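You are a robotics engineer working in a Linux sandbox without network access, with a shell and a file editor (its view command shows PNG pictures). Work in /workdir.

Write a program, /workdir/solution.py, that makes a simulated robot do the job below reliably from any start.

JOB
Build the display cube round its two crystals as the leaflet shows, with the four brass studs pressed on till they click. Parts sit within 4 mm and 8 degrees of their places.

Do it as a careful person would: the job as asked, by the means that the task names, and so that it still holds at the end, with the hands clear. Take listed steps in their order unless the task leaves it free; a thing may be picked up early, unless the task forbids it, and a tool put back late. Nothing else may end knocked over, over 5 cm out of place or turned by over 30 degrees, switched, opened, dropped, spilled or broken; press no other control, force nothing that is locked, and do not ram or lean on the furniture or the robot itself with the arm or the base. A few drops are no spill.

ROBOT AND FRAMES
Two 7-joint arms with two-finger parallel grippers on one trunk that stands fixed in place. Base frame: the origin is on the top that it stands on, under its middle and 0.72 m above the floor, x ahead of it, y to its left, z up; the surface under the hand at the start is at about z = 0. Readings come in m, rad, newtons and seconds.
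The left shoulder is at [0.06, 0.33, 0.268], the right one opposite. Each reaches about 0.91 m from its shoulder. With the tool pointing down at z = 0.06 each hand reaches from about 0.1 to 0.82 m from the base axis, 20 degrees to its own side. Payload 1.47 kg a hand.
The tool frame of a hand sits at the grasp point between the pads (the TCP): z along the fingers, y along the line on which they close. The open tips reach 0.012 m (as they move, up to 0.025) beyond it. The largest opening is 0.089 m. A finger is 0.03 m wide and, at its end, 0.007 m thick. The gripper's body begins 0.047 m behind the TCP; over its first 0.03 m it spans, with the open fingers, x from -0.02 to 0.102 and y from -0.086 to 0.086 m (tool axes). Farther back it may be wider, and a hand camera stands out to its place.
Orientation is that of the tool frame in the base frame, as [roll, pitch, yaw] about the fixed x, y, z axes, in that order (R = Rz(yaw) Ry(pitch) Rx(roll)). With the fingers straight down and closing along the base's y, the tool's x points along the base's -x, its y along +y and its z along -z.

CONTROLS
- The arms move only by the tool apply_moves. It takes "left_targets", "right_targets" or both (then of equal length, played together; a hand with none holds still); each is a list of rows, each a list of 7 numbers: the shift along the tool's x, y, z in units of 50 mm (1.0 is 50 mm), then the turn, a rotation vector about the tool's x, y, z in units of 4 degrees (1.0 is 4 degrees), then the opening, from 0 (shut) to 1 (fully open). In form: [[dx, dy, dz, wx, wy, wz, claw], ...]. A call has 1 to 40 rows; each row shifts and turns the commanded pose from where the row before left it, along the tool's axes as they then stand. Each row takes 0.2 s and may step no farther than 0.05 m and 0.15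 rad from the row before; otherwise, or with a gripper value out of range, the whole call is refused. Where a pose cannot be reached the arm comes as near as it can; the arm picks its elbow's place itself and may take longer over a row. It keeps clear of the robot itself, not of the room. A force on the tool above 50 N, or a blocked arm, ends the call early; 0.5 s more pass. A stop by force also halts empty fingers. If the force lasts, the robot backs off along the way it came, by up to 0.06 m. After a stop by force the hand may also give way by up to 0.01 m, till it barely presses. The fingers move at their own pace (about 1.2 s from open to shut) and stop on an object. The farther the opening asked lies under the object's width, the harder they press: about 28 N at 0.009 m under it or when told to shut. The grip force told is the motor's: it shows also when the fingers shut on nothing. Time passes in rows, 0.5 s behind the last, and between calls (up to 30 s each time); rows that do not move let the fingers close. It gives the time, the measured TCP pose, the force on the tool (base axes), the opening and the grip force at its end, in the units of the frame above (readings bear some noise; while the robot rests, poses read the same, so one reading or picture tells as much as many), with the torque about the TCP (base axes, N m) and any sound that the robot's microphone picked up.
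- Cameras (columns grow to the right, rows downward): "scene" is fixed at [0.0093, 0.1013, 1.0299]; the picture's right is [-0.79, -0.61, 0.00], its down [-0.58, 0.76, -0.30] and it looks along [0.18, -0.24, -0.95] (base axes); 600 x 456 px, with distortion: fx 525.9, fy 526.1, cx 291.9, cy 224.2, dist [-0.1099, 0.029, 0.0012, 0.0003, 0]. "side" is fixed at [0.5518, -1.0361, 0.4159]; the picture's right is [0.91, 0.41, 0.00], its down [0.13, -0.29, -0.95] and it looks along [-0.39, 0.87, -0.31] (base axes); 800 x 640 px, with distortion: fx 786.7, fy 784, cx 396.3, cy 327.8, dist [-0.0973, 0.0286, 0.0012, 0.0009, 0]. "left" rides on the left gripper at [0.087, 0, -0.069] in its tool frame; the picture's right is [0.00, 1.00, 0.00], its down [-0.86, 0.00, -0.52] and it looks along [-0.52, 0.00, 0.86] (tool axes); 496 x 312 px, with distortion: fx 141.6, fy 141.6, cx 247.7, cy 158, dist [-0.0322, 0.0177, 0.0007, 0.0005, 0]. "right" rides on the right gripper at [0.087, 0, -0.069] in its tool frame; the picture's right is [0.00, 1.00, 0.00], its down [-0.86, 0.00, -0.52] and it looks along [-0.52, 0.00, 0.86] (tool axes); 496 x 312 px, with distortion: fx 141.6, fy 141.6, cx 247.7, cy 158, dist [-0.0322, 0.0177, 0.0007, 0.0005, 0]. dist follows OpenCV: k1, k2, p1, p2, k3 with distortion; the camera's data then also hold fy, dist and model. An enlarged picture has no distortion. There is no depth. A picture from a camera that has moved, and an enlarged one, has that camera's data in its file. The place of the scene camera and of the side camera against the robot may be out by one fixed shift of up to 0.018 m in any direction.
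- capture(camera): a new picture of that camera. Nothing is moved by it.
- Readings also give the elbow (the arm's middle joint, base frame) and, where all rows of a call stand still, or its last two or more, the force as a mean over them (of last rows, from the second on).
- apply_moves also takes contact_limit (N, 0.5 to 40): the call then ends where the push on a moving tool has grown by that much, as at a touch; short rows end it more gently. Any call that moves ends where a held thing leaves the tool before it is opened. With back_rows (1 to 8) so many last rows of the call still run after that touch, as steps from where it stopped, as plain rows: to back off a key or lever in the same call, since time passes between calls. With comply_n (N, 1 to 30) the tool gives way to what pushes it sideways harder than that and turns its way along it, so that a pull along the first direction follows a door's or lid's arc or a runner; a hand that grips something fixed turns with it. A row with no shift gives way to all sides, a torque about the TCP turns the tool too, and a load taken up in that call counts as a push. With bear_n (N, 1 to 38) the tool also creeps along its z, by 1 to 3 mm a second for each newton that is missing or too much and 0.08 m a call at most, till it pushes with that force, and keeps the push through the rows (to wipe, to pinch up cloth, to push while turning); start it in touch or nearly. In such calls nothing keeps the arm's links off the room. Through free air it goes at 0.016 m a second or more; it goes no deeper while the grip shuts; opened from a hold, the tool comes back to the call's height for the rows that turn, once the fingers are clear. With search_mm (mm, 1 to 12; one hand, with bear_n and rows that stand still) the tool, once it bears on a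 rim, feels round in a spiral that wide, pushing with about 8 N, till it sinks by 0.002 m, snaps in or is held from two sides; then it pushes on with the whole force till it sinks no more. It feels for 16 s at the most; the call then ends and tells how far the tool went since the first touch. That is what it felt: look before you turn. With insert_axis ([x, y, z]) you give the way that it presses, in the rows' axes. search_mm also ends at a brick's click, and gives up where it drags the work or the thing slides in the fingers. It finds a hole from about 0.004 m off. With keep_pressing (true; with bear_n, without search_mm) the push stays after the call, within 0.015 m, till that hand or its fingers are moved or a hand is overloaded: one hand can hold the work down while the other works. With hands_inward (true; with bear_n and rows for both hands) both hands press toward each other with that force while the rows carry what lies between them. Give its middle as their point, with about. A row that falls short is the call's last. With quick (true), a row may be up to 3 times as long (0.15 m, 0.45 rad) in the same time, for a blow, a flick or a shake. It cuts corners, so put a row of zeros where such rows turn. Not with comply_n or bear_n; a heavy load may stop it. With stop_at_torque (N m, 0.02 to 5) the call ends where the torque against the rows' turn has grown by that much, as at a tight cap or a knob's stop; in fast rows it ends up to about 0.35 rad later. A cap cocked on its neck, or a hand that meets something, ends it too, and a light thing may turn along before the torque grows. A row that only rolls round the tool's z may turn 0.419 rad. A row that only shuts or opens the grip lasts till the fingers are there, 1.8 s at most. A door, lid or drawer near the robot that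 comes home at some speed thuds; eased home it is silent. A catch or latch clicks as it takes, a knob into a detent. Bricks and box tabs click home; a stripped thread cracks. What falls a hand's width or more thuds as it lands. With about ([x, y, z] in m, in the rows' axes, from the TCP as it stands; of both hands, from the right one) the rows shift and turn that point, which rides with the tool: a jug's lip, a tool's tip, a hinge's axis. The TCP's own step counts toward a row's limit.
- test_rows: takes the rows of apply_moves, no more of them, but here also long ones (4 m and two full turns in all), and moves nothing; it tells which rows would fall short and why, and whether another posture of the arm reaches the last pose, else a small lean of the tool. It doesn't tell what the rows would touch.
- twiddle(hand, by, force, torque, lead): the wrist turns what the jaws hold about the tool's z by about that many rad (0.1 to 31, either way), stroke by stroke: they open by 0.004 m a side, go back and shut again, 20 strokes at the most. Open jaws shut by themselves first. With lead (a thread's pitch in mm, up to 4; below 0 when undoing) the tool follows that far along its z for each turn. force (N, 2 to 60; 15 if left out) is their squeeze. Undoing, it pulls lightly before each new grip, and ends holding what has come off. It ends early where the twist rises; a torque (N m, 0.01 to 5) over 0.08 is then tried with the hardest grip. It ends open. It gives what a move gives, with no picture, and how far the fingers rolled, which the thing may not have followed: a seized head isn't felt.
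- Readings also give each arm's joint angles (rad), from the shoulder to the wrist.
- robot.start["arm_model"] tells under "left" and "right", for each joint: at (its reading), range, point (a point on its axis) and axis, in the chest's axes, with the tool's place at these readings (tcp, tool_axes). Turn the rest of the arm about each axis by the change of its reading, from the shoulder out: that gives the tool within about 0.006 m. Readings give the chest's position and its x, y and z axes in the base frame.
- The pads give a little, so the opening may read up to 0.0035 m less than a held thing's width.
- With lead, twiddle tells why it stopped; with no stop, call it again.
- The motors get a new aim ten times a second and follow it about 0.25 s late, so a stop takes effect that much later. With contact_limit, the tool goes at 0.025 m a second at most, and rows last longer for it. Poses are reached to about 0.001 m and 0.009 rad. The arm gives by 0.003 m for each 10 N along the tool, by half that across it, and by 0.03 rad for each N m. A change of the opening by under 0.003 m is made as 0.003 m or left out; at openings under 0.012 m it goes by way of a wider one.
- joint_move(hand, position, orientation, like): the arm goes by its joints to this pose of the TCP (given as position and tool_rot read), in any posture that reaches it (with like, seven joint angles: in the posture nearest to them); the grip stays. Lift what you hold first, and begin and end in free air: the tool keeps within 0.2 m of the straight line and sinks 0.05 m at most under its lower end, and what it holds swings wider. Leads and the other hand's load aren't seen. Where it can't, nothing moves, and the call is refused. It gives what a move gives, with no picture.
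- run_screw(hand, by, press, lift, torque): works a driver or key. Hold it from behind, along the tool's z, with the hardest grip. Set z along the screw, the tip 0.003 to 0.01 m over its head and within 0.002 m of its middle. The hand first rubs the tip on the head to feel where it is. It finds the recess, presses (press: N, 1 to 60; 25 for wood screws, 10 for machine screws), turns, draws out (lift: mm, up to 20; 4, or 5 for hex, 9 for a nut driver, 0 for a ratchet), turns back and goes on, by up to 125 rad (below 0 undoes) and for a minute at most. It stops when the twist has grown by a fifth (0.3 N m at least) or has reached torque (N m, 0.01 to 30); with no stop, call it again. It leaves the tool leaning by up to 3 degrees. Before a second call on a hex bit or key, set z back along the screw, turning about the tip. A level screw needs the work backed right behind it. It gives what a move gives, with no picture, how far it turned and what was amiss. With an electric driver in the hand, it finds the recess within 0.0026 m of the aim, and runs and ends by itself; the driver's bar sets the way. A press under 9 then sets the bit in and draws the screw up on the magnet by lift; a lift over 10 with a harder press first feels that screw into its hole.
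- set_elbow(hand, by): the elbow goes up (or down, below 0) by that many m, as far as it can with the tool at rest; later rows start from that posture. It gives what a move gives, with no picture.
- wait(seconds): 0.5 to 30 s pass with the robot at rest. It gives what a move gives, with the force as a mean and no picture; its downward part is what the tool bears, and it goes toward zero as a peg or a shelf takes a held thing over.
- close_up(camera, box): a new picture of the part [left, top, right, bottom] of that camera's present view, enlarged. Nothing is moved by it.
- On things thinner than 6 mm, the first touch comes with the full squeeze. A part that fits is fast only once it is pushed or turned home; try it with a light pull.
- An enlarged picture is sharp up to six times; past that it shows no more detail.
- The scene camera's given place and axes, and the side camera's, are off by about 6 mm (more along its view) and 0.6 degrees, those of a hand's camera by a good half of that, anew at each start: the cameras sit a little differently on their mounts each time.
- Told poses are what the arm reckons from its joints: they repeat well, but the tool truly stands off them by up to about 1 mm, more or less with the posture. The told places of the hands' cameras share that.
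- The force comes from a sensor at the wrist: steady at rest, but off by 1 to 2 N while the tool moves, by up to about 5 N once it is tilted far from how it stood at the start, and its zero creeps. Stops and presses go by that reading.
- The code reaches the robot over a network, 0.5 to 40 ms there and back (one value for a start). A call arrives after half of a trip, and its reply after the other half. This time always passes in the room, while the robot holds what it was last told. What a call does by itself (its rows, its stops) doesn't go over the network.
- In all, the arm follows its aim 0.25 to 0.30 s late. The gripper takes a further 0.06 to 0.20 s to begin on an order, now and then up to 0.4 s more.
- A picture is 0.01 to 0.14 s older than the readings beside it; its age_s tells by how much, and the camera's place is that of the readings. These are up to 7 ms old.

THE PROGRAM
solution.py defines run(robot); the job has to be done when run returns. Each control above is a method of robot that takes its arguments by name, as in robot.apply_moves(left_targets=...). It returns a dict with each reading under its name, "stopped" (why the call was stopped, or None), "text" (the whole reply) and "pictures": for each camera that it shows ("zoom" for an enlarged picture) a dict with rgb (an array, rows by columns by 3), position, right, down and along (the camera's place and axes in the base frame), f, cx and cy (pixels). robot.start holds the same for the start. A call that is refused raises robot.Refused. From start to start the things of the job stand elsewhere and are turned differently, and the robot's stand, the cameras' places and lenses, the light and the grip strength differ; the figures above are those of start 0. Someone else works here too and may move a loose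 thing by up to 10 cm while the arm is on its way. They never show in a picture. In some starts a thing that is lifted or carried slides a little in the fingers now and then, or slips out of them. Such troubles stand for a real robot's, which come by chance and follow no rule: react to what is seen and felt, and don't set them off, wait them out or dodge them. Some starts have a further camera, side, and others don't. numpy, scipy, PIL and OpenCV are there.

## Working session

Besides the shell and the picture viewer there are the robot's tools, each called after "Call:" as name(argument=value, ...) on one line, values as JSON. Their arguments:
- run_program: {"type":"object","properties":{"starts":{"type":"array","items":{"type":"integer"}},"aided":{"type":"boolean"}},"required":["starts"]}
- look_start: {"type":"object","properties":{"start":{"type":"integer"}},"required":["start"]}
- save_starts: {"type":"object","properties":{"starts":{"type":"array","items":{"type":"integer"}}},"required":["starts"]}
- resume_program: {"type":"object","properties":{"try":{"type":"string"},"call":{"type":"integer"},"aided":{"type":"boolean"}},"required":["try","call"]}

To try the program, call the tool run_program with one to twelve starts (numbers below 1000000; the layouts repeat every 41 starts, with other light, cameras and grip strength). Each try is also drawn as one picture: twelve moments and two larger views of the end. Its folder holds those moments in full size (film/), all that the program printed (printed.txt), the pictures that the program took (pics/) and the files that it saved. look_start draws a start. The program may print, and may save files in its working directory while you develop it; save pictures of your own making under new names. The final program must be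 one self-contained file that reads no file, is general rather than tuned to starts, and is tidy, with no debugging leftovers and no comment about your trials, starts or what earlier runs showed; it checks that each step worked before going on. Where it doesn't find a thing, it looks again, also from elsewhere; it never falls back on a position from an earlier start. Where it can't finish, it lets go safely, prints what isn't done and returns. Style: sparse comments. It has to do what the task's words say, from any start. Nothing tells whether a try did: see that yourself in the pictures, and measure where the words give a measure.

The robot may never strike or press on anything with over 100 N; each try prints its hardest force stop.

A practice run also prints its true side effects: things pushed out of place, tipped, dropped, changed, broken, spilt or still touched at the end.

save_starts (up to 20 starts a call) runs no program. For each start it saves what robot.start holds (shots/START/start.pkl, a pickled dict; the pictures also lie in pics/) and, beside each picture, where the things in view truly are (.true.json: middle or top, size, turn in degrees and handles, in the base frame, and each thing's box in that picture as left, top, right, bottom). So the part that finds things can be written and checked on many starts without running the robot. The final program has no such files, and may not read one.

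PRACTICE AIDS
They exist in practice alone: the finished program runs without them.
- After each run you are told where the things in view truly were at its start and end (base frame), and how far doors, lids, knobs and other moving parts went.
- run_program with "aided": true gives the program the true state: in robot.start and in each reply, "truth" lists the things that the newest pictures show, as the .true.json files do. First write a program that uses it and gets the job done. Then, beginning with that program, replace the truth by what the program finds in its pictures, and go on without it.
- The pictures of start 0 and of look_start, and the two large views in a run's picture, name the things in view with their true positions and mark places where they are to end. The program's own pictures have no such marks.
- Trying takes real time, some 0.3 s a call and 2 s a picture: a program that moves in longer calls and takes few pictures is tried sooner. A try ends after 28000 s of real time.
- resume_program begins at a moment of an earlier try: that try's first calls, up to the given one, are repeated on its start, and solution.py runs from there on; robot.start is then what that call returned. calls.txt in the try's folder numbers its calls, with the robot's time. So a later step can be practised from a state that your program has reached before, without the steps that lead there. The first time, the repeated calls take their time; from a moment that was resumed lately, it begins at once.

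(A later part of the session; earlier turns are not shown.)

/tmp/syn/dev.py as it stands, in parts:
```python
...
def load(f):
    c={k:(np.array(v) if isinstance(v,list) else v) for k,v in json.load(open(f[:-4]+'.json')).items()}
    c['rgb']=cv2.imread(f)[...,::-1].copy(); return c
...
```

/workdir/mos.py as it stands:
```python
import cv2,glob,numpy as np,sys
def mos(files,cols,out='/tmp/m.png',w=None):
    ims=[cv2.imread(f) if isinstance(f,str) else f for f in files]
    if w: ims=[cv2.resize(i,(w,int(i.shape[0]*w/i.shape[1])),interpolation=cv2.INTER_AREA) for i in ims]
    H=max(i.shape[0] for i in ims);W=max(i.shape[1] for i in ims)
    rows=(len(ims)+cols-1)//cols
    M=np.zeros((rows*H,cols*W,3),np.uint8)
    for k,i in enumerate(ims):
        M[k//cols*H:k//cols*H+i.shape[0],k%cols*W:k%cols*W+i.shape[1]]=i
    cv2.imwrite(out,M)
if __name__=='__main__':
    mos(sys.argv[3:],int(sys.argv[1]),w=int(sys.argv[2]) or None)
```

View /workdir/runs/053_start206/film.png

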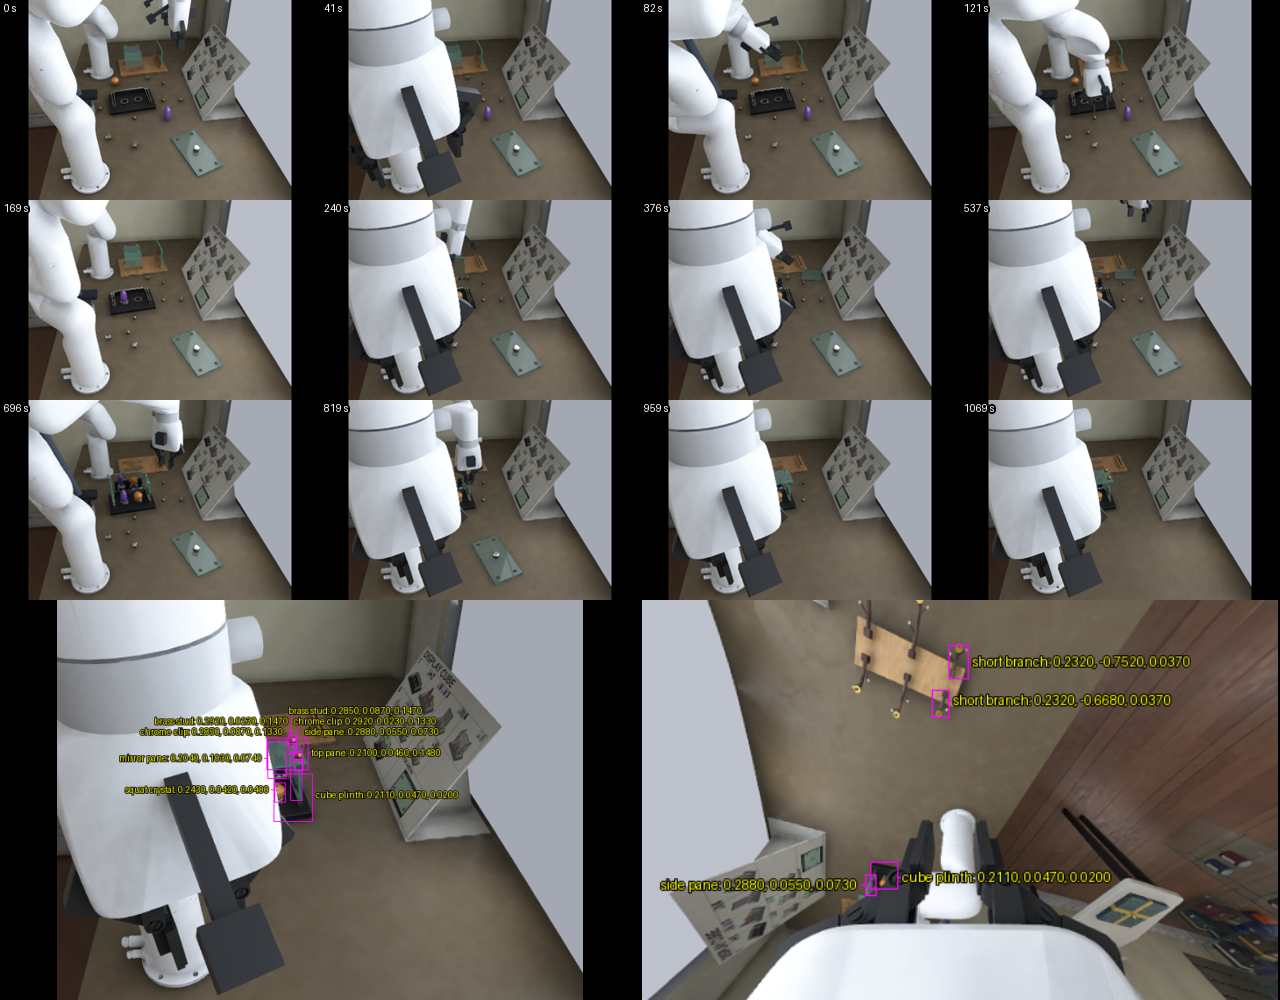

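View /tmp/m.png

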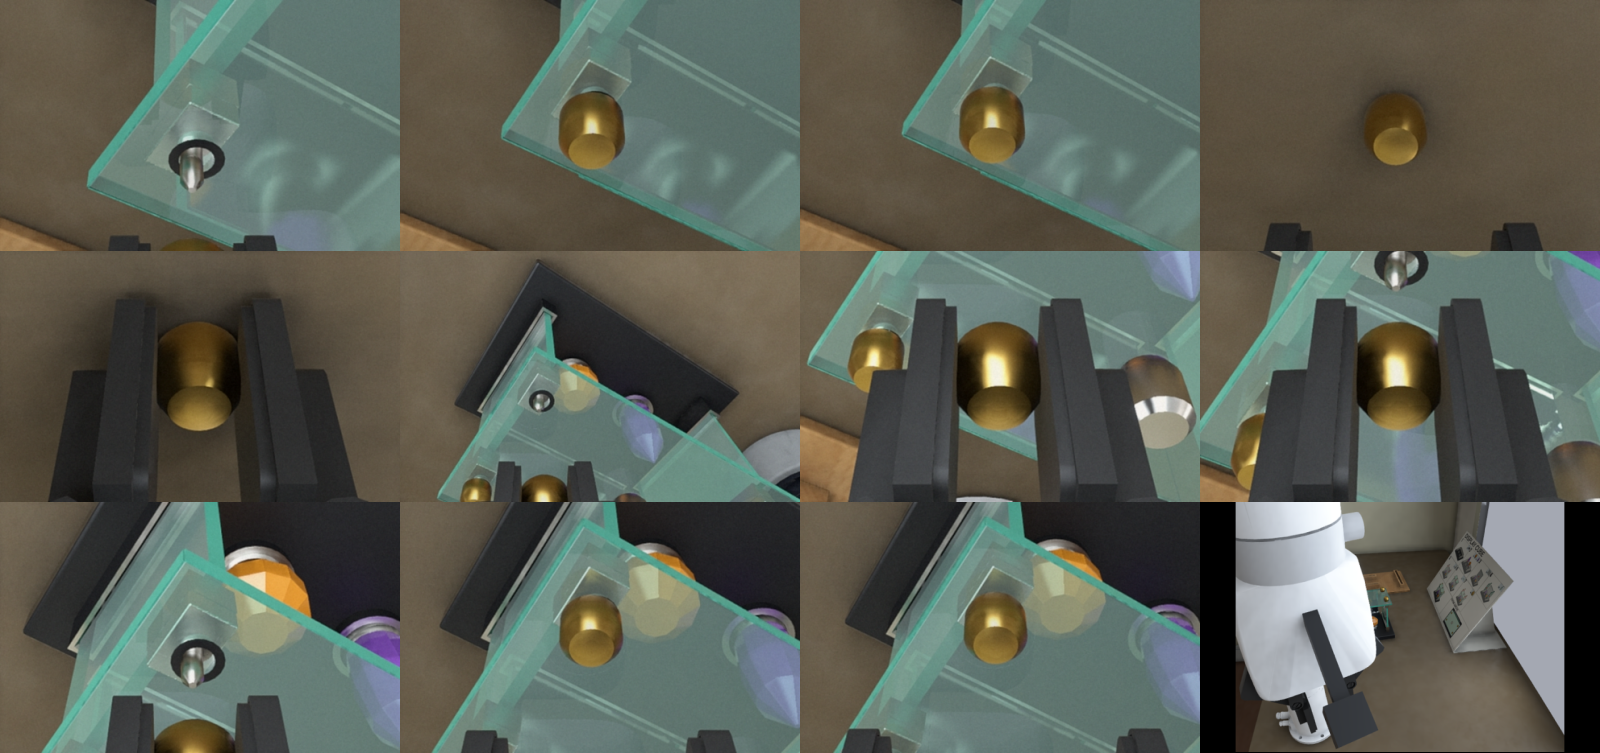

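```bash
cd /workdir && python3 - <<'E'
import glob,os,json,numpy as np
fs=sorted(glob.glob('runs/053_start206/pics/*.png'),key=lambda f:int(os.path.basename(f).split('_')[0]))
p=np.array([.136,.007,.147]); out=[]
for f in fs[-45:]:
    d=json.load(open(f[:-4]+'.json')); r=p-d['position']; z=r@d['along']
    u=d['cx']+d['f']*(r@d['right'])/z; v=d['cy']+d['f']*(r@d['down'])/z
    if z>0 and 0<u<496 and 0<v<312: out.append(f); print(os.path.basename(f),round(u),round(v))
open('/tmp/fs','w').write(' '.join(out[-6:]))
E
python3 mos.py 3 496 $(cat /tmp/fs); grep -n -i "snap\|click" runs/053_start206/calls.txt | head
```

```text
597_zoom.png 366 79
599_zoom.png 387 97
600_zoom.png 461 111
603_zoom.png 408 116
605_zoom.png 391 101
607_zoom.png 386 97
608_zoom.png 463 111
612_zoom.png 407 115
614_zoom.png 390 101
616_zoom.png 389 96
617_zoom.png 462 112
627_zoom.png 422 118
639_zoom.png 416 188
672_zoom.png 425 246
675_zoom.png 235 34
676_zoom.png 231 212
685_zoom.png 233 151
695_zoom.png 229 149
```

View /tmp/m.png

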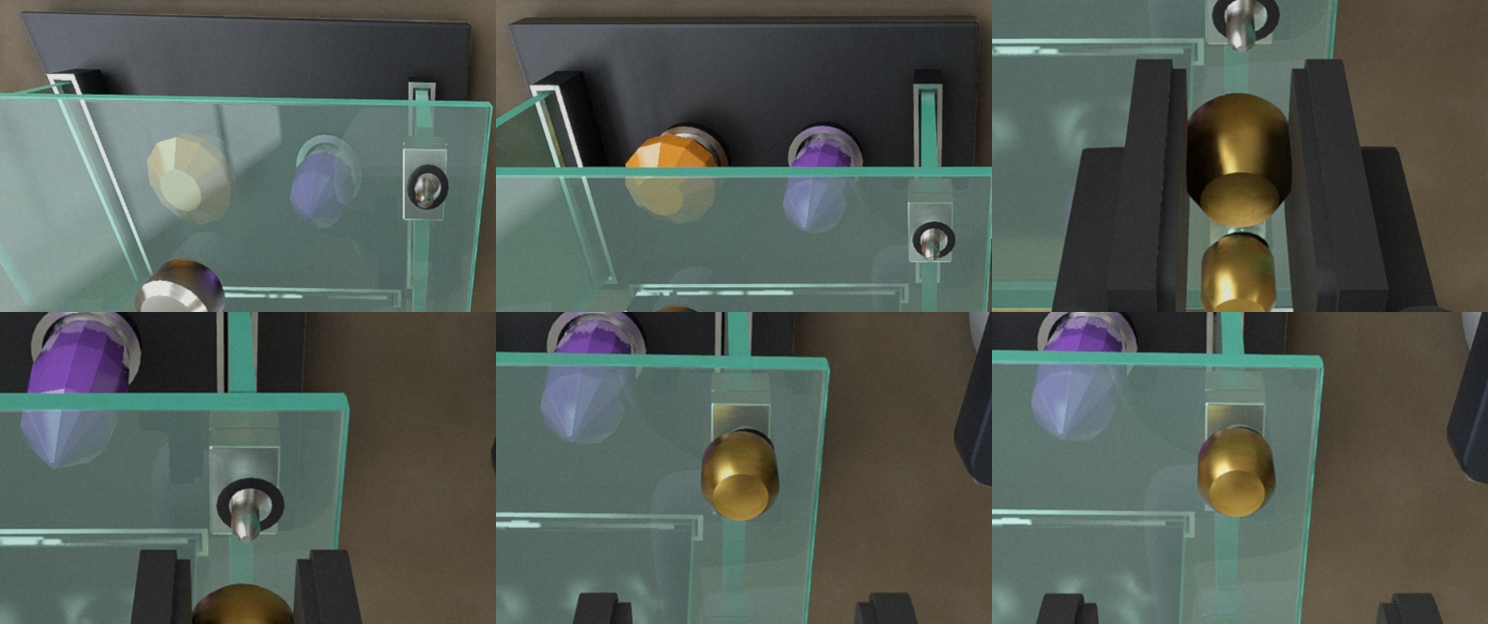

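```bash
cd /workdir && cmp solution.py final_e.py && echo identical && python3 -m py_compile solution.py && wc -l solution.py && grep -nE "open\(|np\.load|pickle|imread|imwrite|truth" solution.py | head
```

```text
identical
2505 solution.py
```

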